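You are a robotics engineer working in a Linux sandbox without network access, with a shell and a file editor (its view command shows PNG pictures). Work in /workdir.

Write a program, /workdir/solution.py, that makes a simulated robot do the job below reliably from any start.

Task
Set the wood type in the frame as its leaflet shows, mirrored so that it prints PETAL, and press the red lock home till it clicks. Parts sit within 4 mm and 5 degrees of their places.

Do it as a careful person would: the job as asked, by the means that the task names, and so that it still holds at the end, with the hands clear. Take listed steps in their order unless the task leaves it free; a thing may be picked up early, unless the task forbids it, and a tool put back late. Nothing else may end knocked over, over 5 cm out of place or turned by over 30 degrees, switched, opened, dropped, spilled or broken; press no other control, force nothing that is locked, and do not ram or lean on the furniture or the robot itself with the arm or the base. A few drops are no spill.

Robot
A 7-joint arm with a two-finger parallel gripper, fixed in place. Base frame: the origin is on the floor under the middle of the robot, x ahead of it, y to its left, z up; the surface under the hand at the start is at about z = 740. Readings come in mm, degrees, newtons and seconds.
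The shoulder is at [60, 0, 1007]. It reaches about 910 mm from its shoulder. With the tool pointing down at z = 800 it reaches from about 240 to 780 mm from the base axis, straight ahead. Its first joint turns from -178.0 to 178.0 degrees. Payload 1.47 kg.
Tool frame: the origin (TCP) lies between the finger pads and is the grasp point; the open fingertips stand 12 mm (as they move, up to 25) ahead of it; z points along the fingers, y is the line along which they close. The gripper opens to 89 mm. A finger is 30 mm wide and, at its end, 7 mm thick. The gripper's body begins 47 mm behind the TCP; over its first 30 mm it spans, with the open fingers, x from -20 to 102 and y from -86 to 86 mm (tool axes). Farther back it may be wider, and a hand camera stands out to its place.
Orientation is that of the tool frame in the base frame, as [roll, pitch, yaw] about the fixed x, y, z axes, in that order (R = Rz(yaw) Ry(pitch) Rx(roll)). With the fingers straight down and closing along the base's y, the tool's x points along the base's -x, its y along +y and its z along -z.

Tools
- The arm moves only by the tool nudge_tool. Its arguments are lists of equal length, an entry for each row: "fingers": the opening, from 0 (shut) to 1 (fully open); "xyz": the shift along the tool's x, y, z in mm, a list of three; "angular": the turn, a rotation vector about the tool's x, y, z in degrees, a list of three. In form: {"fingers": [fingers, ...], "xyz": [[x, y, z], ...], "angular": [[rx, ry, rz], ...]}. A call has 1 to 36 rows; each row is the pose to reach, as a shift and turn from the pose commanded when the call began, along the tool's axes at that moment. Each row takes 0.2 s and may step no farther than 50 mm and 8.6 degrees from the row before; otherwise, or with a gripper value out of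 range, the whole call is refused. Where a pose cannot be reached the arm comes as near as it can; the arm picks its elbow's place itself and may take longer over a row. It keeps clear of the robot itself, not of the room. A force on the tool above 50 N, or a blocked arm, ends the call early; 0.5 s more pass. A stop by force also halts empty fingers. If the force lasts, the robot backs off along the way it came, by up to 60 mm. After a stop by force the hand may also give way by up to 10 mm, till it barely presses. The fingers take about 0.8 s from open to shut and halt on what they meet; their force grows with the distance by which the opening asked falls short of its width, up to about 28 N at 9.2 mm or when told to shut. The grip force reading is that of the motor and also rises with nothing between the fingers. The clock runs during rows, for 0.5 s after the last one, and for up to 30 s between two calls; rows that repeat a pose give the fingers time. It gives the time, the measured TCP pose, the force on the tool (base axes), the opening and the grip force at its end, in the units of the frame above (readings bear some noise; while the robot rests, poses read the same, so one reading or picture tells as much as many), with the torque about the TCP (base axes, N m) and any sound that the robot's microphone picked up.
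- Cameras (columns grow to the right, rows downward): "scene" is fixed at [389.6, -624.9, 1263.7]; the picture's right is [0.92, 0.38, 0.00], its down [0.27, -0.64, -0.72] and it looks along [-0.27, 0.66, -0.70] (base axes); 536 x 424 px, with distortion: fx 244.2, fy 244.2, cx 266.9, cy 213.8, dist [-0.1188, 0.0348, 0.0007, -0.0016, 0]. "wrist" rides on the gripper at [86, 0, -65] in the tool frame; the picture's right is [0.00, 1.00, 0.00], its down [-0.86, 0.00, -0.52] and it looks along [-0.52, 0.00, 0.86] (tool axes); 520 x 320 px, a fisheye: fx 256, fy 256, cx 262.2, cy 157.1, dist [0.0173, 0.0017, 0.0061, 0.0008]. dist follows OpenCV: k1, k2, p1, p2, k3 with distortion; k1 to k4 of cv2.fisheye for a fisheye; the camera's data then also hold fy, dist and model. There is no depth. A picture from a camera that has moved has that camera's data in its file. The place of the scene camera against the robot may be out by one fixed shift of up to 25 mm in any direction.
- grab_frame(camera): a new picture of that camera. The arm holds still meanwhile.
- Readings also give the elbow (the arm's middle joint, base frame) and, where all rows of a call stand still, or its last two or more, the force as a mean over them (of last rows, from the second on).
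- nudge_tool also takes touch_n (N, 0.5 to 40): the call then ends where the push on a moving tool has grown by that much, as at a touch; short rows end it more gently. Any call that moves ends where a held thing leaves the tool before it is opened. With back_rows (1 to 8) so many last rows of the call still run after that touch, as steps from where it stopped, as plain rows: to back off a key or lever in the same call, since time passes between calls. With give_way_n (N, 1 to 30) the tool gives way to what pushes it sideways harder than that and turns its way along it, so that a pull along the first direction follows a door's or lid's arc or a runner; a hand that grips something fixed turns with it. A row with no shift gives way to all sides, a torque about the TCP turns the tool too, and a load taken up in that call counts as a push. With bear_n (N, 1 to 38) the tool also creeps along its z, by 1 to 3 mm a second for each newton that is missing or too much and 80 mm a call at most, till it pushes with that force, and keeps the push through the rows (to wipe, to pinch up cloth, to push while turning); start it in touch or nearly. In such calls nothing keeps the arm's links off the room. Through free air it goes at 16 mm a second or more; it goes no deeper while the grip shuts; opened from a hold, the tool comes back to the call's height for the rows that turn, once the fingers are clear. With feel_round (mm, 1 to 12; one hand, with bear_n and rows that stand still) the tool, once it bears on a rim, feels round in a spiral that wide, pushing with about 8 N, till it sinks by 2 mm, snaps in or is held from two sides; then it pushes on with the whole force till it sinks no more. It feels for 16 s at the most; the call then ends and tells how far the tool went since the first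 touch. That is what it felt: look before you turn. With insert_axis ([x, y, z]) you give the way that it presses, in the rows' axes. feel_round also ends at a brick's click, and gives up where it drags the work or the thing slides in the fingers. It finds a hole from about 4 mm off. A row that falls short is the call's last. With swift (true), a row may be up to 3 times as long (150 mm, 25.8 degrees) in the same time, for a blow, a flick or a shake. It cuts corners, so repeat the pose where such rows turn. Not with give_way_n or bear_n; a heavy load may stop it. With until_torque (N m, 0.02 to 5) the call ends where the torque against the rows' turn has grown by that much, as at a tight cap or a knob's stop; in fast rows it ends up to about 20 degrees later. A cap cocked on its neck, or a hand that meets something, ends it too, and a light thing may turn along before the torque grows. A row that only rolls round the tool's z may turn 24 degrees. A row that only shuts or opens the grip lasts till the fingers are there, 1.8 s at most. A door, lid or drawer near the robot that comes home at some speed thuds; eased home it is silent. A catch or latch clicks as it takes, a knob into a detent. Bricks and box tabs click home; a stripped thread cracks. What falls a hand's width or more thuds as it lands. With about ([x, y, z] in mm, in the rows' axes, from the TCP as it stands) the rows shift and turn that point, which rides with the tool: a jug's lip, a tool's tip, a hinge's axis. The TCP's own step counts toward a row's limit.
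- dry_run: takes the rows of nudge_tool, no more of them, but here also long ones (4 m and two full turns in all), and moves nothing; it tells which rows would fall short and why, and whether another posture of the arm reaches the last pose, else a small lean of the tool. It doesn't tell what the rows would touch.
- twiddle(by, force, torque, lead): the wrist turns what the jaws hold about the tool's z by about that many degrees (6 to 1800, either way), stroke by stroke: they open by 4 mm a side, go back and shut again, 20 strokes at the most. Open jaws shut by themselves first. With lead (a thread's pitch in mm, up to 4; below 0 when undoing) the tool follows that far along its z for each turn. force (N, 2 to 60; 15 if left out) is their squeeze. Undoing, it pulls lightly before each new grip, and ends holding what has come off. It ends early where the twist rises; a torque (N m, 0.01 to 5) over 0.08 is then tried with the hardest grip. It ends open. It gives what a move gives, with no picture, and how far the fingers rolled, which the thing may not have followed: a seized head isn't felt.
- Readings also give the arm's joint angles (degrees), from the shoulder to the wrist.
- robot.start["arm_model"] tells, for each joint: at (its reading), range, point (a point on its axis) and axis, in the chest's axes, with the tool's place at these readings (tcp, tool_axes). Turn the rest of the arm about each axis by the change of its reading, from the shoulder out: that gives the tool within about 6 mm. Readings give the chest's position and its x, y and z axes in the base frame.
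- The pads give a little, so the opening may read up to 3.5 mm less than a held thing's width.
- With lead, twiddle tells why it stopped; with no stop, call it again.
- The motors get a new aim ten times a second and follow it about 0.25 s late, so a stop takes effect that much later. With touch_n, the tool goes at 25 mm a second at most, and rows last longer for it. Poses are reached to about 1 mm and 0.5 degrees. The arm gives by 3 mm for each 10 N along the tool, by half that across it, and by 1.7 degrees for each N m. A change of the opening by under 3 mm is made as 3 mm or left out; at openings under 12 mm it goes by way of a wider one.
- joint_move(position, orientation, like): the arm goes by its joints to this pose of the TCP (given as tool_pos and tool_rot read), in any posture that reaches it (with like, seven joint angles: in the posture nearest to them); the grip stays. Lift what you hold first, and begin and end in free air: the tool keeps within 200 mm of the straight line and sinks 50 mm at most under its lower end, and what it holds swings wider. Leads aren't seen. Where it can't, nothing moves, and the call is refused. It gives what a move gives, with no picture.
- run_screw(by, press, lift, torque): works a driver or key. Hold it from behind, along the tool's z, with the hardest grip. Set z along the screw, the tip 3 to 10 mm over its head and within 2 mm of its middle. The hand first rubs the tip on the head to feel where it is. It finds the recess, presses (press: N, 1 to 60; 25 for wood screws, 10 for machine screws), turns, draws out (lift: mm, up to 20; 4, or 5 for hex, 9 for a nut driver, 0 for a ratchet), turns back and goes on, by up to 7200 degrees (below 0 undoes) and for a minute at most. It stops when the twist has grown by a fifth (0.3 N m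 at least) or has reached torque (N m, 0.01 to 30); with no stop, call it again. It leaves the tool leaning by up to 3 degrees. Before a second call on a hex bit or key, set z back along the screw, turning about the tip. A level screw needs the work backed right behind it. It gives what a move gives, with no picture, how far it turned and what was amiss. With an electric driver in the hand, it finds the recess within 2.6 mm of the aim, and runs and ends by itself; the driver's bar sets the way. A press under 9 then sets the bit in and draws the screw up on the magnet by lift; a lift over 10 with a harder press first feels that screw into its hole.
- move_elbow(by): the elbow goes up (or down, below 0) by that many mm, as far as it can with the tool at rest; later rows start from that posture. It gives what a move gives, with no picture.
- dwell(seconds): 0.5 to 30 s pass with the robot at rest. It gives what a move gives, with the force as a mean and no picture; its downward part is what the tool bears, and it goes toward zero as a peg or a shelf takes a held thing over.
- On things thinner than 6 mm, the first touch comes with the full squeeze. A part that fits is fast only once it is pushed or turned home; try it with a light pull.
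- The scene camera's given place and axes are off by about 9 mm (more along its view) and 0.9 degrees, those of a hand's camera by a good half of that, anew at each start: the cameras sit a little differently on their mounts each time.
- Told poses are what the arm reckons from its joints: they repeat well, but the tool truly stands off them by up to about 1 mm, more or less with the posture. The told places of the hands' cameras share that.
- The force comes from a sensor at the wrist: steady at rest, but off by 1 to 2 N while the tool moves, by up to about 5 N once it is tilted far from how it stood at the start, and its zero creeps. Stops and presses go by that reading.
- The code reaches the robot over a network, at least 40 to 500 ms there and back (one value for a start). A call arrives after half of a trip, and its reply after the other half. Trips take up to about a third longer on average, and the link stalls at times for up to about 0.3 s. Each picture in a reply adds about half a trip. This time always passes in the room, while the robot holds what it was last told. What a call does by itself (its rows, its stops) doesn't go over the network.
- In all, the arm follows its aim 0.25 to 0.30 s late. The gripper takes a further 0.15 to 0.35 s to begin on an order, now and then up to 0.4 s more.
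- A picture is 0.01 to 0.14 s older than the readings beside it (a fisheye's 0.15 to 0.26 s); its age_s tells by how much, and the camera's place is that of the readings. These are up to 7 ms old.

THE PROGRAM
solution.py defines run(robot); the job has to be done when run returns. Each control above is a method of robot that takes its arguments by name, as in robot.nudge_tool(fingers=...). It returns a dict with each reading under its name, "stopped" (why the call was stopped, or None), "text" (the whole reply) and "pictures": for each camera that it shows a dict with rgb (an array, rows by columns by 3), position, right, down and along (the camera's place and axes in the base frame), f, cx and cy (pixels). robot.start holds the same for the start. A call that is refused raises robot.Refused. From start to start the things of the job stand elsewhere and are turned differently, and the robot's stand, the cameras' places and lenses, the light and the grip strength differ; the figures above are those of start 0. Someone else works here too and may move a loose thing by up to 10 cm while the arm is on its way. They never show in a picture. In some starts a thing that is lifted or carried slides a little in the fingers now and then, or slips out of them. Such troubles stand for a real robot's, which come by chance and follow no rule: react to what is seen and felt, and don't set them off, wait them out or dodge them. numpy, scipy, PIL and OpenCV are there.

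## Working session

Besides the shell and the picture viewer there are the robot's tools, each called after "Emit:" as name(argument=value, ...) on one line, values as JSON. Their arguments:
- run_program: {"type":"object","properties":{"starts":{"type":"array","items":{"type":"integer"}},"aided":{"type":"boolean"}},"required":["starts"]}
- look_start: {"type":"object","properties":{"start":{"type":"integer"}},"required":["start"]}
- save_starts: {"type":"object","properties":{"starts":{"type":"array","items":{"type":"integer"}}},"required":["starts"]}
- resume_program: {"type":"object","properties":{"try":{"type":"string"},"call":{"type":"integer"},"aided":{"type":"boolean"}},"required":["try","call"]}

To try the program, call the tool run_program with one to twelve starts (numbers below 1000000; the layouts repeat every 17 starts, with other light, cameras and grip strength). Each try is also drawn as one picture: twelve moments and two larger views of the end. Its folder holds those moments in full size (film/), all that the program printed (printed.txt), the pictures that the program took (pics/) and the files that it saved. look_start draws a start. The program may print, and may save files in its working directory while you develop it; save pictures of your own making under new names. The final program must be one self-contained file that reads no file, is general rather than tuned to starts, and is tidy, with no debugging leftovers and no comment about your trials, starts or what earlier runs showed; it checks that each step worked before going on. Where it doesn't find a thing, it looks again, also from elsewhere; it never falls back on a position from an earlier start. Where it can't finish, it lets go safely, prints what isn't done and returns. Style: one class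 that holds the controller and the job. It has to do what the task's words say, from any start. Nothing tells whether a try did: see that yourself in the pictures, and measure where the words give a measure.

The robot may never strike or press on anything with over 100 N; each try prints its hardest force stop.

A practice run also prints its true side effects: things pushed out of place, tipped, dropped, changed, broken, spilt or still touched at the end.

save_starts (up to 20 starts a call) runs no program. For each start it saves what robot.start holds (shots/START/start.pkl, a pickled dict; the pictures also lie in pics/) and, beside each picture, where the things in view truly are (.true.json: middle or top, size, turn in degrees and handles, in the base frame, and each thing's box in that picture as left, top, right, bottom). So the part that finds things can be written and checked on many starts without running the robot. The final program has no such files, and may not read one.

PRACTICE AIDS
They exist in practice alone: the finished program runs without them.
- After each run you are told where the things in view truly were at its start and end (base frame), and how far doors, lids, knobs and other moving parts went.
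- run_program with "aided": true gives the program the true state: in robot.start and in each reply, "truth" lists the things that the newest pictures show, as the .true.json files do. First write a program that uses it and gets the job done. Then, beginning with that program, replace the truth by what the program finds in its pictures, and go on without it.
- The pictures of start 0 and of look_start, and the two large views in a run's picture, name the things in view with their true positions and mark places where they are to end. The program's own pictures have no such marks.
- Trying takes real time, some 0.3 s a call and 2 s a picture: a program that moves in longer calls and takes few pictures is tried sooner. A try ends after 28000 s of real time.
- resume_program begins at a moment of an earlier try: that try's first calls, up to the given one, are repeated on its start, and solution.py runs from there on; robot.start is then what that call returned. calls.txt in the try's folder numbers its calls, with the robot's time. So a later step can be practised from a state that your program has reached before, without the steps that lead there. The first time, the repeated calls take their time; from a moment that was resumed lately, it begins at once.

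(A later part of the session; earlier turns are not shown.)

```bash
cd /workdir && cat src/c_job.py
```

```text
# ---------------------------------------------------------------- the controller

OPEN = 88.0
TRAVEL_HEIGHT, VIEW_HEIGHT, SURVEY_HEIGHT = 48.0, 90.0, 175.0
APPROACH = pose((0, 0, -26))
# How low the fingers may go over bare table, and where a board's rim may be under them.
BARE_FLOOR, RIM_FLOOR = 0.8, BOARD_RIM + 0.5
AREA = ((230, -640), (920, 640))
BEARINGS = (45, 135, 225, 315)
# Rings of views round the shoulder: radius, the camera's bearing and the azimuths.
SURVEY = ((380, 270, (32, 6, -20, -46, -72)), (610, 90, (-37, -20, -3, 14, 31, 48)))
SECOND_SURVEY = ((610, 270, (54, 37, 20, 3, -14, -31)), (380, 90, (-40, -14, 12, 38, 64)))


class TypeSetter:
    """Drives the arm, keeps track of where things are, and does the job."""

    def __init__(self, robot):
        start = robot.start
        self.robot, self.reading = robot, start
        self.arm = {key: np.array(value) for key, value in start["arm_model"].items()}
        self.chest = pose(start["chest position"])
        self.shoulder = apply(self.chest, self.arm["point"][0])
        self.aim, self.bias = tool_pose(start), np.zeros(6)
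        self.mount = placed(inverse(self.aim) @ camera_pose(start["pictures"]["wrist"]), CAMERA_PLACE)
        self.correction, self.table = np.eye(4), 740.0
        self.opening, self.held, self.grip = OPEN, None, None
        self.parts, self.frame, self.leaflet = make_parts(), make_frame(), make_leaflet()
        self.clutter = SimpleNamespace(pose=None, boxes=[], cloud=None, margin=5.0)
        self.bank = glyph_bank([part for part in self.parts if part.ink is not None])
        self.spots, self.clicked = [], False

    # ------------------------------------------------------------ what the arm can reach

    def forward(self, joints):
        """The tool's pose at these joint angles, and each joint's point and axis."""
        T, points, axes = self.chest, [], []
        for point, axis, turn in zip(self.arm["point"], self.arm["axis"], joints - self.arm["at"]):
            points.append(apply(T, point))
            axes.append(T[:3, :3] @ axis)
            joint = pose(turn=axis * turn)
            T = T @ placed(joint, point - apply(joint, point))
        tool = pose(self.arm["tcp"])
        tool[:3, :3] = self.arm["tool_axes"].T
        return T @ tool, np.array(points), np.array(axes)

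    def azimuth(self, point):
        return heading(point - self.shoulder)

    def joints_for(self, tool):
        """The elbow-up posture that reaches a pose with room to spare, or None."""
        azimuth = self.azimuth(tool[:3, 3])
        joints = np.array([azimuth, 20, 0, 90, 0, 70, wrap(azimuth - yaw_of(tool) + 180)])
        for _ in range(25):
            T, points, axes = self.forward(joints)
            twist = cv2.Rodrigues(tool[:3, :3] @ T[:3, :3].T)[0].ravel()
            error = np.r_[tool[:3, 3] - T[:3, 3], 200 * twist]
            if norm(error) < 1:
                joints[6] = wrap(joints[6])
                low, high = self.arm["range"].T
                inside = (joints > low + 7).all() and (joints < high - 7).all()
                return joints if inside and 42 < joints[3] < 172 and joints[5] > 15 else None
            slopes = np.vstack([np.cross(axes, T[:3, 3] - points).T, 200 * axes.T])
            slopes[:, 2] = 0
            change = slopes.T @ np.linalg.solve(slopes @ slopes.T + 100 * np.eye(6), error)
            joints += np.clip(np.degrees(change), -20, 20)
        return None

    def things(self, *skip):
        """The things whose places are known, but for those to skip and the one in the hand."""
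        return [thing for thing in (*self.parts, self.frame, self.leaflet, self.clutter)
                if thing.pose is not None
                and not any(thing is other for other in (*skip, self.held))]

    def blockers(self, *skip):
        return [solid for thing in self.things(*skip) for solid in solids(thing, thing.pose)]

    def hand(self, tool, opening=None):
        """The boxes that the hand fills at a pose: empty at an opening, or else as it is now."""
        if opening is None and self.held:
            load = solids(self.held, tool @ inverse(self.grip.tool))
            return self.hand(tool, self.grip.span) + load
        return [(tool @ T, half) for T, half in hand_boxes(opening or self.opening)]

    def clearance(self, boxes, things):
        """How far some boxes keep from the things, beyond the things' margins."""
        room = 50.0
        for thing in things:
            cloud = apply(thing.pose, thing.cloud)
            low, high = cloud.min(0), cloud.max(0)
            for T, half in boxes:
                if norm(np.clip(T[:3, 3], low, high) - T[:3, 3]) < norm(half) + 30:
                    room = min(room, box_distance(T, half, cloud).min() - thing.margin)
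        return room

    def lifted(self, tool):
        return raised(tool, max(0.0, self.table + TRAVEL_HEIGHT - lowest(self.hand(tool))))

    # ------------------------------------------------------------ moving

    def tool(self):
        """The tool's pose by the last reading, less the bias of the readings."""
        return shifted(tool_pose(self.reading), self.bias)

    def note(self, reading, goal):
        """Takes in a reply. Returns whether the tool got to its goal undisturbed."""
        self.reading = reading
        tool = self.tool()
        distance, angle = apart(tool, goal)
        arrived = not reading["stopped"] and distance < 4 and angle < 2
        share = min(0.6, 0.2 + apart(self.aim, goal)[0] / 600)
        self.aim = blend(goal, tool, share) if arrived else tool
        self.clicked |= any(word in str(reading.get("heard")) for word in ("click", "snap"))
        if not arrived: dbg("  stop", (reading["stopped"] or "short")[:45], round(distance, 1), round(angle, 1), reading["contact_force"], reading["gripper_width"])  #DBG
        if self.held and reading["gripper_width"] < self.grip.width - 5:
            dbg("LOST", self.held.name, tool[:3, 3], reading["text"].split("chest axes")[-1].split("\n")[1:])  #DBG
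            self.held.pose, self.held.spot = tool @ inverse(self.grip.tool), None
            self.held.pose[2, 3] = self.table + self.held.half[2]
            self.held = None
            return False
        return arrived

    def send(self, path, **options):
        rows = [inverse(self.aim) @ T for T in path]
        fingers = float(np.clip((self.opening + 1.1) / 90, 0, 1)) if self.opening else 0.0
        return self.note(self.robot.nudge_tool(
            fingers=[fingers] * len(rows), xyz=[T[:3, 3].tolist() for T in rows],
            angular=[turn_of(T).tolist() for T in rows], **options), path[-1])

    def move(self, *goals, step=38.0, **options):
        """Goes through the goals in straight lines and comes to rest. False if it was stopped."""
        path = []
        for start, goal in zip((self.aim, *goals), goals):
            distance, angle = apart(start, goal)
            count = int(max(distance / step, angle / 7.8)) + 1
            path += [blend(start, goal, (i + 1) / count) for i in range(count)]
        path += path[-1:] * 2
        while path:
            count = 1
            while count < min(36, len(path)) and apart(self.aim, path[count])[1] < 165:
                count += 1
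            if not self.send(path[:count], **options):
                return False
            path = path[count:]
        return True

    def creep(self, *goals, step=2.0):
        """Moves slowly, and stops at a touch."""
        return self.move(*goals, step=step, touch_n=4.0)

    def bear(self, force):
        """Pushes along the fingers with a force, giving way sideways."""
        self.send([self.aim] * 14, bear_n=force, give_way_n=3)
        dbg("  press", force, self.reading["tool_pos"][2], self.reading["contact_force"], self.reading.get("heard"))  #DBG

    def set_opening(self, opening):
        self.opening = opening
        return self.send([self.aim] * 3)

    def reset_posture(self, tool):
        angles = Rotation.from_matrix(tool[:3, :3]).as_euler("xyz", degrees=True)
        return self.note(self.robot.joint_move(position=tool[:3, 3].tolist(), orientation=angles.tolist(),
                                               like=self.joints_for(tool).tolist()), tool)

    def sweep(self, start, goal):
        """The poses on a way by the joints from one pose to another, at travelling height."""
        first, last = self.joints_for(start), self.joints_for(goal)
        if last is None:
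            return None
        if first is None:
            first = np.array(self.reading["joint angles"])
        fine = [self.forward(first + share * (last - first))[0] for share in np.linspace(0, 1, 120)]
        heights = np.linspace(start[2, 3], goal[2, 3], len(fine))
        path = [start]
        for T, height in zip(fine, heights):
            T[2, 3] = height
            distance, angle = apart(path[-1], self.lifted(T))
            if distance > 29 or angle > 5.8:
                path.append(self.lifted(T))
        return path[1:] + [goal]

    def drawn_in(self, tool):
        """A pose nearer to the robot and higher, from which the hand can turn freely."""
        azimuth = self.azimuth(tool[:3, 3])
        bearing = np.clip((yaw_of(tool) - azimuth) % 360, 25, 335)
        return self.polar(min(470, norm((tool[:3, 3] - self.shoulder)[:2])), azimuth, bearing, 160)

    def polar(self, radius, azimuth, bearing, height):
        x, y, _ = self.shoulder + apply(pose(turn=(0, 0, azimuth)), (radius, 0, 0))
        return placed(facing(azimuth + bearing), (x, y, self.table + height))

    def travel(self, goal):
        """Rises, and goes round the tall things to a pose, or above it if it lies low."""
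        start, goal = self.lifted(self.aim), self.lifted(goal)
        tall = [thing for thing in (self.leaflet, self.clutter) if thing.pose is not None]
        near, far, routes = self.drawn_in(start), self.drawn_in(goal), []
        for stops in ((), (near,), (far,), (near, far)):
            legs = [self.sweep(a, b) for a, b in zip((start, *stops), (*stops, goal))]
            if all(legs):
                path = [T for leg in legs for T in leg]
                routes.append((min(self.clearance(self.hand(T), tall) for T in path), path))
                if routes[-1][0] > 0:
                    break
        room, path = max(routes, key=lambda route: route[0], default=(-np.inf, None))
        if room <= 0: dbg("  route room", room)  #DBG
        if room < -8:
            return False
        return self.straighten() and self.move(start, *path) and self.straighten()

    def straighten(self):
        """Brings the elbow back up if it has wandered aside."""
        if abs(self.reading["joint angles"][2]) < 35:
            return True
        here = self.lifted(self.aim)
        above = raised(here, 45)
        dbg("  elbow", self.reading["joint angles"])  #DBG
        if self.joints_for(above) is None:
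            return True
        return self.move(here, above) and self.reset_posture(above) and self.move(here)

    # ------------------------------------------------------------ looking

    def look(self):
        picture = self.robot.grab_frame(camera="wrist")["pictures"]["wrist"]
        camera = camera_pose(picture)
        tool, read = camera @ inverse(self.mount), self.tool()
        change = 0.2 * np.r_[tool[:3, 3] - read[:3, 3], turn_of(tool @ inverse(read))]
        self.bias, self.aim = self.bias + change, shifted(self.aim, change)
        return make_view(picture, camera @ self.correction, tool, self.reading["gripper_width"])

    def viewpoint(self, point, bearing, lean=0.0):
        """A free pose from which the camera shows a point, or None."""
        radius, azimuth = norm((point - self.shoulder)[:2]), self.azimuth(point)
        sheet = solids(self.leaflet, self.leaflet.pose, 5.0)
        for rise, back in product((0, 70), (0, 40, -50, 80, -100, 120, 160)):
            tool = self.polar(radius - back, azimuth, bearing, VIEW_HEIGHT + rise)
            tool = self.lifted(tool @ pose(turn=(0, -lean, 0)))
            camera = tool @ self.mount
            x, y, z = apply(inverse(camera), point)
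            if (abs(x) < 1.2 * z and -0.55 * z < y < 0.4 * z
                    and not hidden(camera[:3, 3], point[None], sheet)[0]
                    and self.clearance(self.hand(tool), self.things()) > 3
                    and self.joints_for(tool) is not None):
                return tool
        return None

    def look_around(self, point):
        """Yields views of a point from one side after the other."""
        self.opening = self.opening if self.held else OPEN
        tools = [self.viewpoint(point, bearing) for bearing in BEARINGS]
        if sum(tool is not None for tool in tools) < 3:
            tools += [self.viewpoint(point, bearing) for bearing in (90, 270, 20, 340)]
        tools = [tool for tool in tools if tool is not None]
        while tools:
            roll = self.reading["joint angles"][6]
            tools.sort(key=lambda tool: abs(self.joints_for(tool)[6] - roll))
            if self.travel(tools.pop(0)):
                yield self.look()

    def survey(self, rings):
        self.opening = self.opening if self.held else OPEN
        return [self.look() for radius, bearing, azimuths in rings for azimuth in azimuths
                if self.travel(self.polar(radius, azimuth, bearing, SURVEY_HEIGHT))]

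    # ------------------------------------------------------------ finding the fixed things

    def find_leaflet(self, views):
        points = grid((300, -560), (980, 560), self.table + 2, 4)
        channels = [mosaic(views, points)[0] @ YELLOWNESS]
        score, T = match_pattern(channels, points, 4, leaflet_pattern, 260, range(-130, -49, 2))[0]
        self.leaflet.pose = T
        dbg("leaflet", round(score, 2), T)  #DBG
        return score > 0.6

    def find_frame(self, views):
        """Seeks the frame anywhere in the views; its red mark tells its ends apart."""
        points = grid(*AREA, self.table + 15, 4)
        sheet = solids(self.leaflet, self.leaflet.pose)
        colours = mosaic(views, points, sheet)[0]
        score, T = match_pattern([colours @ BRIGHTNESS, colours @ YELLOWNESS], points, 4,
                                 frame_pattern, 144, range(0, 180, 5))[0]
        dbg("frame", round(score, 2), T)  #DBG
        if score < 0.4:
            return False
        mark = grid(np.subtract(LOCK_MARK, 10), np.add(LOCK_MARK, 10), -3, 2)
        T = max((T, T @ HALF_TURNS[1]),
                key=lambda T: (mosaic(views, apply(T, mark), sheet)[0] @ REDNESS).mean())
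        T[2, 3] = self.table
        views = nearest_views(views, raised(T, 20), sheet)
        self.place_frame(fit(self.frame, T, views, (10, 10, 0.5, 0.1, 0.1, 5), sheet, 12, outline=True).pose)
        return True

    def place_frame(self, T):
        """Notes the frame's pose; the parts in it go along."""
        for part in self.parts:
            if part.is_set:
                part.pose = T @ inverse(self.frame.pose) @ part.pose
< truncated lines 298-566 >
...t the vertical, in which a part can be put on a spot."""
        for turn in sorted(range(-180, 180, 20), key=abs):
            swing = self.azimuth(spot) - self.azimuth(T[:3, 3]) + turn
            goal = self.resting(part, grip, pose(turn=(0, 0, swing)) @ T, spot)
            if goal is not None:
                yield goal

    def plan_rolling(self, part, T, spot):
        """A grip and a goal that tip a part on a spot toward upright, or None."""
        for grip, roll in rolling_grips(part, T):
            if self.can_pick(part, T, grip, BARE_FLOOR, 2):
                rolled = levelled(T) @ grip.stance @ roll @ inverse(grip.stance)
                grip.goal = next(self.turned_to_spot(part, grip, rolled, spot), None)
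                if grip.goal is not None:
                    return grip
        return None

    def plan_moving(self, part):
        """A grip and a goal on a bare spot from which a part can be set or rolled, or None."""
        candidates, level = moving_grips(part, part.pose), levelled(part.pose)
        bottom = lowest(solids(part, part.pose)) - self.table
        floor = RIM_FLOOR if part.spot is None else BARE_FLOOR
        for floor, room in ((floor, 3), (floor, 0), (bottom + 1.5, 0)):
            grips = (grip for grip in candidates if self.can_pick(part, part.pose, grip, floor, room))
            for grip in islice(grips, 0, 20, 4):
                for spot in self.spots:
                    for grip.goal in self.turned_to_spot(part, grip, level, spot):
                        if (self.plan_setting(part, grip.goal, BARE_FLOOR) if upright(level)
                                else self.plan_rolling(part, grip.goal, spot)):
                            return grip
        return None

    def plan(self, part):
        if upright(part.pose):
            grip = self.plan_setting(part, part.pose, RIM_FLOOR if part.spot is None else BARE_FLOOR)
        else:
            grip = part.spot is not None and self.plan_rolling(part, part.pose, part.spot)
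        return grip or self.plan_moving(part)

    # ------------------------------------------------------------ handling

    def pick(self, part, grip):
        """Takes a part after a last look at it. False if it has gone or wasn't caught."""
        self.opening = grip.opening
        part.tried.append(part.pose @ grip.tool)
        hover = part.pose @ grip.tool @ APPROACH
        if not (self.travel(hover) and self.creep(hover, step=5.0)):
            return False
        result = self.examine(part, part.pose, [self.look()], (3, 3, 0.3, 0.3, 0.3, 4), 5)
        if result is None or apart(result.pose, part.pose)[0] > 5:
            dbg("gone", part.name)  #DBG
            return False
        dbg("  refine", inverse(part.pose) @ result.pose)  #DBG
        part.pose = result.pose
        tool = part.pose @ grip.tool
        if self.creep(tool @ pose((0, 0, -18)), tool, step=3.0):
            self.set_opening(max(0.0, grip.width - 10.5))
            dbg("  grip", part.name, grip.width, self.reading["gripper_width"], self.reading["grip_force"], self.reading["contact_force"])  #DBG
            if grip.width - 4 < self.reading["gripper_width"] < grip.span + 1.5:
                self.held, self.grip, part.spot = part, grip, None
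                return self.move(raised(self.aim, 12), step=4.0)
            self.set_opening(grip.opening)
        self.move(self.aim @ APPROACH, step=10.0)
        return False

    def release(self, gap):
        """Opens the fingers a little and draws them back."""
        part, self.held = self.held, None
        part.pose = self.aim @ inverse(self.grip.tool)
        self.set_opening(self.grip.span + gap)
        self.move(self.aim @ pose((0, 0, -10)), self.aim @ APPROACH, step=8.0)

    def put_down(self, goal):
        """Sets the held part down on the table."""
        part, tool = self.held, goal @ self.grip.tool
        if self.travel(tool) and self.creep(raised(tool, 10), step=5.0):
            self.creep(tool, step=1.5)
        if self.held and self.aim[2, 3] < tool[2, 3] + 20:
            self.release(5)
            part.spot = np.r_[goal[:2, 3], self.table]

    def measure_held(self):
        """Measures the frame and the held part in one picture. False if either isn't as expected."""
        part, grip, view = self.held, self.grip, self.look()
        guess = view.tool @ inverse(grip.tool)
        result = None
        for doubt in (0.8, 2.0, 4.0):
            wider = fit(part, guess, [view], (doubt, 0.5, doubt / 2, 0.5, 1.5 * doubt, 0.7),
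                        self.blockers(), max(3, 3 * doubt), view.tool[:3, :3])
            if result is None or wider.share > result.share + 0.06:
                result = wider
        dbg("  held", round(result.share, 2), round(result.found), inverse(guess) @ result.pose)  #DBG
        dbg_fit(self, part, result, None, [view])  #DBG
        if result.share < 0.4:
            return False
        grip.tool = inverse(result.pose) @ view.tool
        if self.track_frame([view]):
            return True
        self.locate_frame()
        return False

    def insert(self, part):
        """Lowers the held part into the frame and brings it up to its neighbour.

        The bar and the blocks go down with room to spare, and then slide along the floor. The
        lock has no such room: it feels for the last block first, and goes down beside it.
        """
        def tool(x, y, z):
            slot = self.frame.pose @ pose((x, y, z)) @ part.slot
            return slot @ inverse(self.grip.flip) @ self.grip.tool

        def offset():
            return self.frame.pose[:3, :3].T @ (self.aim - tool(0, 0, 0))[:3, 3]

        is_bar, is_lock = part.name == "bar", part.name == "lock"
        above = (0, -5) if is_bar else (2, -2) if is_lock else (4.5, -2)
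        for shift in (0, 0.7, -0.7):
            if not (self.held and self.travel(tool(*above, 0)) and self.measure_held()):
                continue
            if not (self.creep(tool(*above, 30), tool(*above, 11), step=3.0) and self.measure_held()):
                break
            x, y = (shift, above[1]) if is_bar else (above[0], shift + 0.2)
            if is_lock:
                self.creep(tool(x, y, 11), tool(-2.8, y, 11), step=0.6)
                x = offset()[0] + 0.9
                dbg("  felt", offset(), self.reading["contact_force"])  #DBG
                self.move(tool(x, y, 11))
            self.creep(tool(x, y, 11), tool(x, y, 0.3), step=1.0)
            height = offset()[2]
            dbg("  down", round(height, 1), offset(), self.reading["contact_force"])  #DBG
            if self.held and height < (4.7 if is_lock else 2.7):
                if not is_lock:
                    height = 0.3 if height < 0.8 else height + 0.3
                    self.creep(tool(0, 0, height) if is_bar else tool(-0.3, y, height), step=0.8)
                    dbg("  slid", offset(), self.reading["contact_force"])  #DBG
                if self.held:
                    self.release(6)
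                break

    def set_aside(self):
        """Puts the held part on a bare spot."""
        T = levelled(self.aim @ inverse(self.grip.tool))
        for spot in self.spots:
            for goal in islice(self.turned_to_spot(self.held, self.grip, T, spot), 1):
                self.put_down(goal)
                if not self.held:
                    return
        raise RuntimeError(f"there is no place to put the part {self.held.name} down")

    def move_away(self, part):
        """Takes a part that is in the way to a bare spot. False if there is no way to do so."""
        self.locate(part)
        grip = self.plan_moving(part)
        dbg_plan(self, part, grip)  #DBG
        if grip and self.pick(part, grip):
            self.put_down(grip.goal)
        return grip is not None

    def make_room(self, part):
        """Moves a loose part away from one that can't be gripped. False if there is none."""
        others = [other for other in self.parts if other is not part and not other.is_set
                  and other.pose is not None and apart(other.pose, part.pose)[0] < 200]
        others.sort(key=lambda other: apart(other.pose, part.pose)[0])
        return any(self.move_away(other) for other in others[:3])

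    def on_frame(self, part):
        return (part.pose is not None
                and self.clearance(solids(part, part.pose), [self.frame]) < 12)

    def review(self, parts, point, count):
        """Looks at the frame from some sides, and notes which of the parts sit in their slots."""
        views = list(islice(self.look_around(point), count))
        if not self.track_frame(views):
            self.locate_frame()
        for part in parts:
            slot = self.frame.pose @ part.slot
            guesses = [slot, part.pose] if apart(part.pose, slot)[0] < 6 else []
            sigma = (2, 2, 2, 1.5, 1.5, 3)
            if part.name == "bar":
                guesses, sigma = guesses[:1], (1, 1, 0.02, 0.02, 0.02, 1)
            results = [self.examine(part, guess, views, sigma, 4) for guess in guesses]
            best = max(filter(None, results), key=lambda result: result.evidence, default=None)
            part.is_set = bool(best) and self.in_slot(part, best.pose)
            if best:
                part.pose = best.pose
            if not part.is_set: dbg("REVIEW not in slot", part.name, best and round(best.share, 2))  #DBG
            elif part.name == "bar": dbg("  barshare", round(best.share, 2))  #DBG

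    def advance(self, part):
        """Does the next thing that brings a part nearer to its slot."""
        index = [other.name for other in self.parts].index(part.name)
        if self.held:
            return self.set_aside()
        self.locate(part)
        if self.on_frame(part):
            self.review([part], part.pose[:3, 3], 4)
            if part.is_set:
                return
        for other in self.parts[:index:-1]:
            other.is_set = False
            if self.on_frame(other) and self.move_away(other):
                return
        grip = self.plan(part)
        dbg_plan(self, part, grip)  #DBG
        if not grip:
            if not self.make_room(part):
                raise RuntimeError(f"the fingers can't get at the part {part.name}")
        elif not self.pick(part, grip):
            return
        elif grip.goal is not None:
            self.put_down(grip.goal)
        else:
            self.insert(part)
            nearby = [other for other in self.parts[max(0, index - 1):index + 1] if other is not self.held]
            self.review(nearby, (self.frame.pose @ part.slot)[:3, 3], 2)

    def set_parts(self, parts):
        """Works on the first of the parts that isn't in its slot, till all of them are."""
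        for _ in range(70):
            part = next((part for part in parts if not part.is_set), None)
            if part is None:
                return
            self.advance(part)
        raise RuntimeError(f"the part {part.name} can't be set")

    def press_lock(self, lock):
        """Presses on the lock's button with the shut fingers, harder each time, till it clicks."""
        self.opening = 0.0
        top = placed(self.frame.pose, apply(lock.pose, (0, 0, lock.half[2] + BUTTON_HEIGHT)))
        tools = [top @ pose((shift, 0, finger_reach(0))) @ facing(yaw)
                 for yaw, shift in ((90, 0), (-90, 0), (0, 7), (180, 7))]
        tool = next((T for T in tools if self.room_for(T, 1, [self.leaflet], 0) > 0), None)
        if tool is not None and self.travel(tool) and self.creep(raised(tool, 6), step=4.0):
            self.creep(raised(tool, -3), step=1.0)
            dbg("  touch", self.aim[2, 3] - tool[2, 3], self.reading["contact_force"])  #DBG
            for force in (14, 22, 30, 38):
                if not self.clicked:
                    self.bear(force)
            if not self.clicked:
                self.send([raised(self.aim, -2)] * 4)
            self.bear(2)
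            self.move(raised(self.aim, 35), step=8.0)

    # ------------------------------------------------------------ the job

    def explore(self):
        """Surveys the table, calibrates the camera and notes where everything lies."""
        radius, bearing, azimuths = SURVEY[0]
        self.reset_posture(self.polar(radius, azimuths[0], bearing, SURVEY_HEIGHT + 50))
        views = []
        for rings in (SURVEY, SECOND_SURVEY, SURVEY):
            self.correction = np.eye(4)
            views = self.survey(rings)
            if self.find_leaflet(views) and self.find_frame(views) and (self.calibrate() or self.calibrate()):
                break
        else:
            raise RuntimeError("the frame and its leaflet can't be found")
        for view in views:
            view.camera = view.camera @ self.correction
        self.find_leaflet(views)
        self.map_table(views)
        missing = [part for part in self.parts if not self.recognise(part, views)]
        if missing:
            views += self.survey(SECOND_SURVEY)
            for part in missing:
                self.recognise(part, views)

    def check_line(self, parts):
        """Sets the parts, and whichever of them a look at the whole line shows amiss."""
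        for _ in range(3):
            self.set_parts(parts)
            self.review(parts, raised(self.frame.pose, 20)[:3, 3], 4)
            if all(part.is_set for part in parts):
                return
        self.set_parts(parts)

    def let_go(self):
        """Lowers whatever is held till it touches, and takes the hand clear."""
        if self.held:
            self.creep(raised(self.aim, self.table - lowest(self.hand(self.aim))))
        if self.held:
            self.release(6)
        self.opening = OPEN
        self.travel(self.drawn_in(self.aim)) or self.move(raised(self.aim, 40))

    def run(self):
        lock = self.parts[-1]
        try:
            self.explore()
            if STOP == 'explore': return  #DBG
            self.check_line(self.parts[:-1])
            self.clicked = False
            for _ in range(3):
                self.set_parts(self.parts)
                if self.clicked:
                    break
                self.press_lock(lock)
                self.review(self.parts, raised(self.frame.pose, 20)[:3, 3], 4)
                if self.clicked:
                    break
            else:
                raise RuntimeError("the lock doesn't click")
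            amiss = [part.name for part in self.parts if not part.is_set]
            print("Not seen in place: " + ", ".join(amiss) if amiss else "The line is set and locked.")
        except (RuntimeError, self.robot.Refused) as error:
            left = [part.name for part in self.parts if not part.is_set]
            print(f"Not done: {error}. Still to set: {', '.join(left) or 'nothing'}; the lock isn't home.")
        self.let_go()


def run(robot):
    robot = DebugRobot(robot)  #DBG
    TypeSetter(robot).run()
    robot.close()  #DBG
```

```bash
cd /workdir && sed -n 295,570p src/c_job.py
```

```text
        for part in self.parts:
            if part.is_set:
                part.pose = T @ inverse(self.frame.pose) @ part.pose
        self.frame.pose = T

    def track_frame(self, views):
        """Refines the frame's pose. False if it isn't where it was.

        One view tells little about where the frame lies lengthwise, and leaves that as it is.
        """
        guess = levelled(placed(self.frame.pose, (*self.frame.pose[:2, 3], self.table)))
        blockers, sigma = self.blockers(self.frame), (4, 4, 0.4, 0.1, 0.1, 2)
        if self.held:
            blockers += solids(self.held, views[-1].tool @ inverse(self.grip.tool), 1.5)
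        rough = fit(self.frame, guess, views, sigma, blockers, 12, outline=True).pose
        near = fit(self.frame, guess, views, (0.5, 0.5, 0.4, 0.1, 0.1, 0.4), blockers, 3)
        far = fit(self.frame, rough, views, sigma, blockers, 3)
        result = far if far.share > near.share + 0.05 else near
        change = inverse(guess) @ result.pose
        dbg("  track", round(result.share, 2), round(result.found), change)  #DBG
        if result.share < 0.5 or result.found < 25:
            return False
        if len(views) == 1:
            if abs(change[0, 3]) > 4 or abs(change[1, 3]) > 3:
                return False
            change[0, 3] = 0
        self.place_frame(guess @ change)
        return True

    def locate_frame(self):
        """Finds the frame again, near its last place or else anywhere."""
        for attempt in range(3):
            views = list(islice(self.look_around(raised(self.frame.pose, 15)[:3, 3]), 2))
            if self.track_frame(views) or self.find_frame(views) and self.track_frame(views):
                return
            self.find_frame(self.survey(SECOND_SURVEY if attempt else SURVEY))
        raise RuntimeError("the frame can't be found")

    def feel_floor(self, frame):
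        """Touches the frame's floor with the shut fingers. Returns the floor's height, or None."""
        self.opening = 0.0
        middle = frame[:3, 3] + FLOOR * UP
        tool = placed(facing(self.azimuth(middle) + 300), middle + finger_reach(0) * UP)
        height = None
        if self.travel(tool) and self.creep(raised(tool, 6), step=5.0):
            if not self.creep(raised(tool, -5), step=1.0):
                self.move(raised(self.aim, -1.8))
                height = self.tool()[2, 3] - finger_reach(0)
                dbg("floor", height, self.reading["contact_force"])  #DBG
        self.move(raised(tool, 30))
        return height

    def calibrate(self):
        """Fits the camera's place on the hand, and the table's height, to views of the frame."""
        middle, views = raised(self.frame.pose, 15)[:3, 3], []
        self.opening, self.correction = OPEN, np.eye(4)
        for bearing, lean in ((35, 0), (90, -35), (145, 0), (215, 0), (270, -35), (325, 0)):
            tool = self.viewpoint(middle, bearing, lean)
            if tool is not None and self.travel(tool):
                views.append(self.look())
        if len(views) < 4 or not self.find_frame(views):
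            return False
        blockers, T = self.blockers(self.frame), self.frame.pose
        result = fit(self.frame, T, views, (10, 10, 5, 0.2, 0.2, 3), blockers, 20, mount=True, outline=True)
        dbg("rough", len(views), round(result.share, 2), result.pose, result.correction)  #DBG
        if result.share < 0.45 or norm(result.pose[:2, 3] - middle[:2]) > 30:
            return False
        floor = self.feel_floor(result.pose)
        if floor is None:
            return False
        self.table = floor - FLOOR
        result.pose[2, 3] = self.table
        for radius, outline in ((8, True), (3, False)):
            self.correction = self.correction @ result.correction
            views = [altered(view, camera=view.camera @ result.correction) for view in views]
            result = fit(self.frame, result.pose, views, (5, 5, 0.01, 0.2, 0.2, 2), blockers, radius,
                         mount=True, outline=outline)
        self.correction, self.frame.pose = self.correction @ result.correction, result.pose
        dbg("calib", round(result.share, 2), result.pose, self.correction)  #DBG
        return result.share > 0.55

    def map_table(self, views):
        """Notes cloth that lies about as an obstacle, and spots of bare table to work on."""
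        points = grid(*AREA, self.table + 10, 5)
        known = solids(self.leaflet, self.leaflet.pose, 15) + solids(self.frame, self.frame.pose, 8)
        colours, seen = mosaic(views, points, known)
        warmth, red, light = (blurred(colours @ mix, 0.8) - np.median(colours[seen] @ mix)
                              for mix in (WARMTH, REDNESS, BRIGHTNESS))

        cloth = np.uint8(seen & (warmth < -0.13) & (red < 0.03) & (light < 0.1))
        cloth = cv2.morphologyEx(cloth, cv2.MORPH_OPEN, disc(5))
        inside = 5 * cv2.distanceTransform(cloth | np.uint8(~seen), cv2.DIST_L2, 3)
        if cloth.any():
            tops = points + np.minimum(15 + 1.3 * inside, 105)[..., None] * UP
            self.clutter.pose, self.clutter.cloud = np.eye(4), tops[cloth > 0][::2]

        plain = seen & (np.abs(warmth) < 0.11) & (np.abs(red) < 0.13)
        plain &= cv2.morphologyEx(light, cv2.MORPH_GRADIENT, disc(3)) < 0.2
        regions = cv2.connectedComponents(cv2.erode(np.uint8(plain), disc(3)), connectivity=4)[1]
        bare = regions == np.bincount(regions[regions > 0], minlength=2).argmax()
        room = 5 * cv2.distanceTransform(np.uint8(bare), cv2.DIST_L2, 3)
        radius = norm((points - self.shoulder)[..., :2])
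        merit = np.minimum(room, 90) - 0.06 * norm(points - self.frame.pose[:3, 3])
        merit += 0.2 * np.minimum(points[..., 0] - points[bare][:, 0].min(), 200)
        merit[(room < 40) | (radius < 340) | (radius > 620)] = -np.inf
        self.spots = []
        while len(self.spots) < 14 and np.isfinite(merit.max()):
            at = np.unravel_index(merit.argmax(), merit.shape)
            self.spots.append(points[at] - 10 * UP)
            merit[norm(points - points[at]) < 60] = -np.inf
        self.bare = cKDTree(points[~bare][:, :2])
        dbg_map(self, colours, bare, cloth, points)  #DBG

    # ------------------------------------------------------------ finding the parts

    def guesses(self, part, views, area, thorough):
        """Poses at which the views hint that a part may lie."""
        fixed = solids(self.leaflet, self.leaflet.pose, 5.0)
        guesses = [] if part.pose is None else [part.pose]
        if part.name == "bar":
            points = grid(*area, self.table + 16, 3)
            colours = mosaic(views, points, fixed)[0]
            for _, T in match_pattern([colours @ REDNESS, colours @ WARMTH], points, 3,
                                      bar_pattern, 111, range(0, 180, 3)):
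                guesses += [raised(T, dz) @ pose(turn=(roll, 0, 0))
                            for dz in (-8, -2, 6) for roll in (0, 90)]
            return guesses
        if part.ink is not None:
            for view in views:
                if view.glyphs is None:
                    view.glyphs = find_glyphs(view, self.bank, self.table + 28, fixed)
            hits = [(score, view.camera[:3, 3], T) for view in views
                    for score, name, T in view.glyphs if name == part.name]
            for _, eye, T in sorted(hits, key=lambda hit: -hit[0])[:3]:
                sight = (eye - T[:3, 3]) / (eye[2] - T[2, 3])
                guesses += [pose(rise * sight + (part.half[2] - INK_HEIGHT) * UP) @ T
                            for rise in ((-4, 2, 8, 14, 21, 28) if thorough else (-2, 5))]
        if thorough or part.ink is None:
            others = [(other.pose, other.half + 2) for other in self.parts
                      if other is not part and other.pose is not None]
            painted = [painted_out(view, others) for view in views]
            for strength, middle in find_patches(painted, part.tint, *area, self.table, fixed):
                near = nearest_views(views, pose(middle), fixed)
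                if near and strength > (0.25 if part.ink is None else 0.04):
                    fits = [fit(part, T, near, (10, 10, 10, 15, 15, 15), others, 16, outline=True)
                            for T in box_poses(part, middle, near)]
                    fits.sort(key=lambda result: -result.share)
                    guesses += [result.pose @ flip for result in fits[:3]
                                for flip in HALF_TURNS[::len(part.flips)]]
        return guesses

    def examine(self, part, guess, views, sigma=(5, 5, 5, 12, 12, 12), radius=6):
        """Fits a part near a guess. Returns the fit if the part's edges are there, else None."""
        views = nearest_views(views, guess, solids(self.leaflet, self.leaflet.pose))
        result = fit(part, guess, views, sigma, self.blockers(part), radius)
        result.views, bottom = views, lowest(solids(part, result.pose)) - self.table
        dbg_fit(self, part, result, None, views)  #DBG
        return result if result.share > 0.47 and result.found > 15 and -4 < bottom < 40 else None

    def is_genuine(self, part, result):
        """Whether a fit shows this very part: a block must bear its glyph, unless that is hidden."""
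        if part.ink is None:
            return True
        match = ink_match(part, result.pose, result.views, self.blockers(part))
        if match is None:
            return (result.share > 0.6 and result.found > 25 * len(result.views)
                    and not upright(result.pose))
        return result.found > 30 and match > (0.8 if upright(result.pose) else 0.6)

    def recognise(self, part, views, area=AREA, thorough=False):
        """Seeks a part in the views and notes its pose. False if they don't show it."""
        results = [self.examine(part, guess, views)
                   for guess in self.guesses(part, views, area, thorough)]
        best = max((result for result in results if result and self.is_genuine(part, result)),
                   key=lambda result: result.evidence, default=None)
        if best is None:
            dbg("not seen", part.name, len(views), thorough)  #DBG
            return False
        T = max((best.pose @ flip for flip in part.flips), key=lambda T: round(T[2, 2]))
        part.pose = levelled(T) if tilt_of(T) < 3 else T
        if part.spot is not None and norm((T[:3, 3] - part.spot)[:2]) > 25:
            part.spot = None
        dbg("seen", part.name, len(views), round(best.share, 2), round(best.found), T, "up", "%d%+d" % up_axis(T), "tilt", round(tilt_of(T), 1))  #DBG
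        return True

    def locate(self, part):
        """Finds a part from close by, looking farther afield if it isn't at its last place."""
        surveys = [SECOND_SURVEY, SURVEY, SECOND_SURVEY]
        for _ in range(7):
            if part.pose is not None:
                middle = part.pose[:3, 3]
                area, looks = (middle[:2] - 220, middle[:2] + 220), self.look_around(middle)
                views = list(islice(looks, 2))
                found = views and self.recognise(part, views, area) and upright(part.pose)
                if not found:
                    views += looks
                    found = views and self.recognise(part, views, area, thorough=True)
                if found and norm((part.pose[:3, 3] - middle)[:2]) < 45:
                    return
                if found:
                    continue
            if not surveys:
                break
            views = self.survey(surveys.pop(0))
            self.recognise(part, views) or self.recognise(part, views, thorough=True)
        raise RuntimeError(f"the part {part.name} can't be found")

    def in_slot(self, part, T):
        """Whether a part at pose T is in its place and leaves room. The lock may stand proud."""
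        play = 1.8 if part is self.parts[-2] else 3.2
        proud = 6.5 if part.name == "lock" else 3.0
        for flip in part.flips:
            offset = inverse(self.frame.pose @ part.slot) @ T @ flip
            (x, y, z), turn = offset[:3, 3], turn_of(offset)
            end = x + part.half[1] * abs(offset[0, 1])
            if norm(turn) < 20 and norm(offset[:3, 3]) < 20: dbg("  offset", part.name, offset)  #DBG
            if (-3.5 < x and end < play and abs(y) < 2.2 and -2.5 < z < proud
                    and norm(turn[:2]) < 4 and abs(turn[2]) < 7):
                return True
        return False

    # ------------------------------------------------------------ planning

    def room_for(self, tool, opening, things, floor):
        """How freely the empty hand gets to a pose and away again; negative if it can't."""
        if lowest(self.hand(tool, opening)) < self.table + floor:
            return -1.0
        poses = (tool, tool @ APPROACH, raised(tool @ APPROACH, 25))
        room = min(self.clearance(self.hand(T, opening), things) for T in poses)
        return room if room < 0 or all(self.joints_for(T) is not None for T in poses[::2]) else -1.0

    def can_pick(self, part, T, grip, floor, room):
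        """Whether a grip has room and hasn't failed twice; notes how far the fingers should open."""
        tool, others = T @ grip.tool, self.things(part)
        if sum(max(apart(tool, tried)) < 7 for tried in part.tried) > 1:
            return False
        for gap in (14, 7):
            grip.opening = grip.span + gap
            if self.room_for(tool, grip.opening, others, floor) > room:
                return self.clearance(self.hand(tool, grip.width), others) > -0.7
        return False

    def plan_setting(self, part, T, floor):
        """A grip that takes a part from pose T straight into its slot, or None."""
        others = [thing for thing in self.things(part, self.frame) if not getattr(thing, "is_set", False)]
        options = []
        for flip in part.flips:
            for grip in setting_grips(part, T @ flip):
                tool = self.frame.pose @ part.slot @ grip.tool
                grip.tool, grip.flip = flip @ grip.tool, flip
                if (self.room_for(tool, grip.width + 6, others, 0) > 0
                        and self.can_pick(part, T, grip, floor, 0)):
                    rolls = [self.joints_for(pose_)[6] for pose_ in (T @ grip.tool, tool)]
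                    cost = abs(rolls[0] - rolls[1]) + abs(rolls[0] - self.reading["joint angles"][6])
                    options.append((cost, grip))
        return min(options, key=lambda option: option[0], default=(0, None))[1]

    def resting(self, part, grip, T, spot):
        """Pose T brought down on a spot till the part or a finger meets the table, if it's free."""
        T, opening, others = placed(T, spot), grip.span + 5, self.things(part)
        fingers = lowest(self.hand(T @ grip.tool, opening)) - 1.0
        T = raised(T, self.table - min(lowest(solids(part, T)), fingers))
        if (self.clearance(solids(part, T), others) < 25
                or self.room_for(T @ grip.tool, opening, others, 0.5) < 3):
            return None
        points = np.vstack([box_surface(*solid, 15.0)
                            for solid in solids(part, T) + self.hand(T @ grip.tool, opening)])
        low = points[points[:, 2] < self.table + BOARD_RIM + 4]
        return T if self.bare.query(low[:, :2])[0].min() > 15 else None

    def turned_to_spot(self, part, grip, T, spot):
        """Yields the poses, turned from T about the vertical, in which a part can be put on a spot."""
        for turn in sorted(range(-180, 180, 20), key=abs):
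            swing = self.azimuth(spot) - self.azimuth(T[:3, 3]) + turn
            goal = self.resting(part, grip, pose(turn=(0, 0, swing)) @ T, spot)
            if goal is not None:
```

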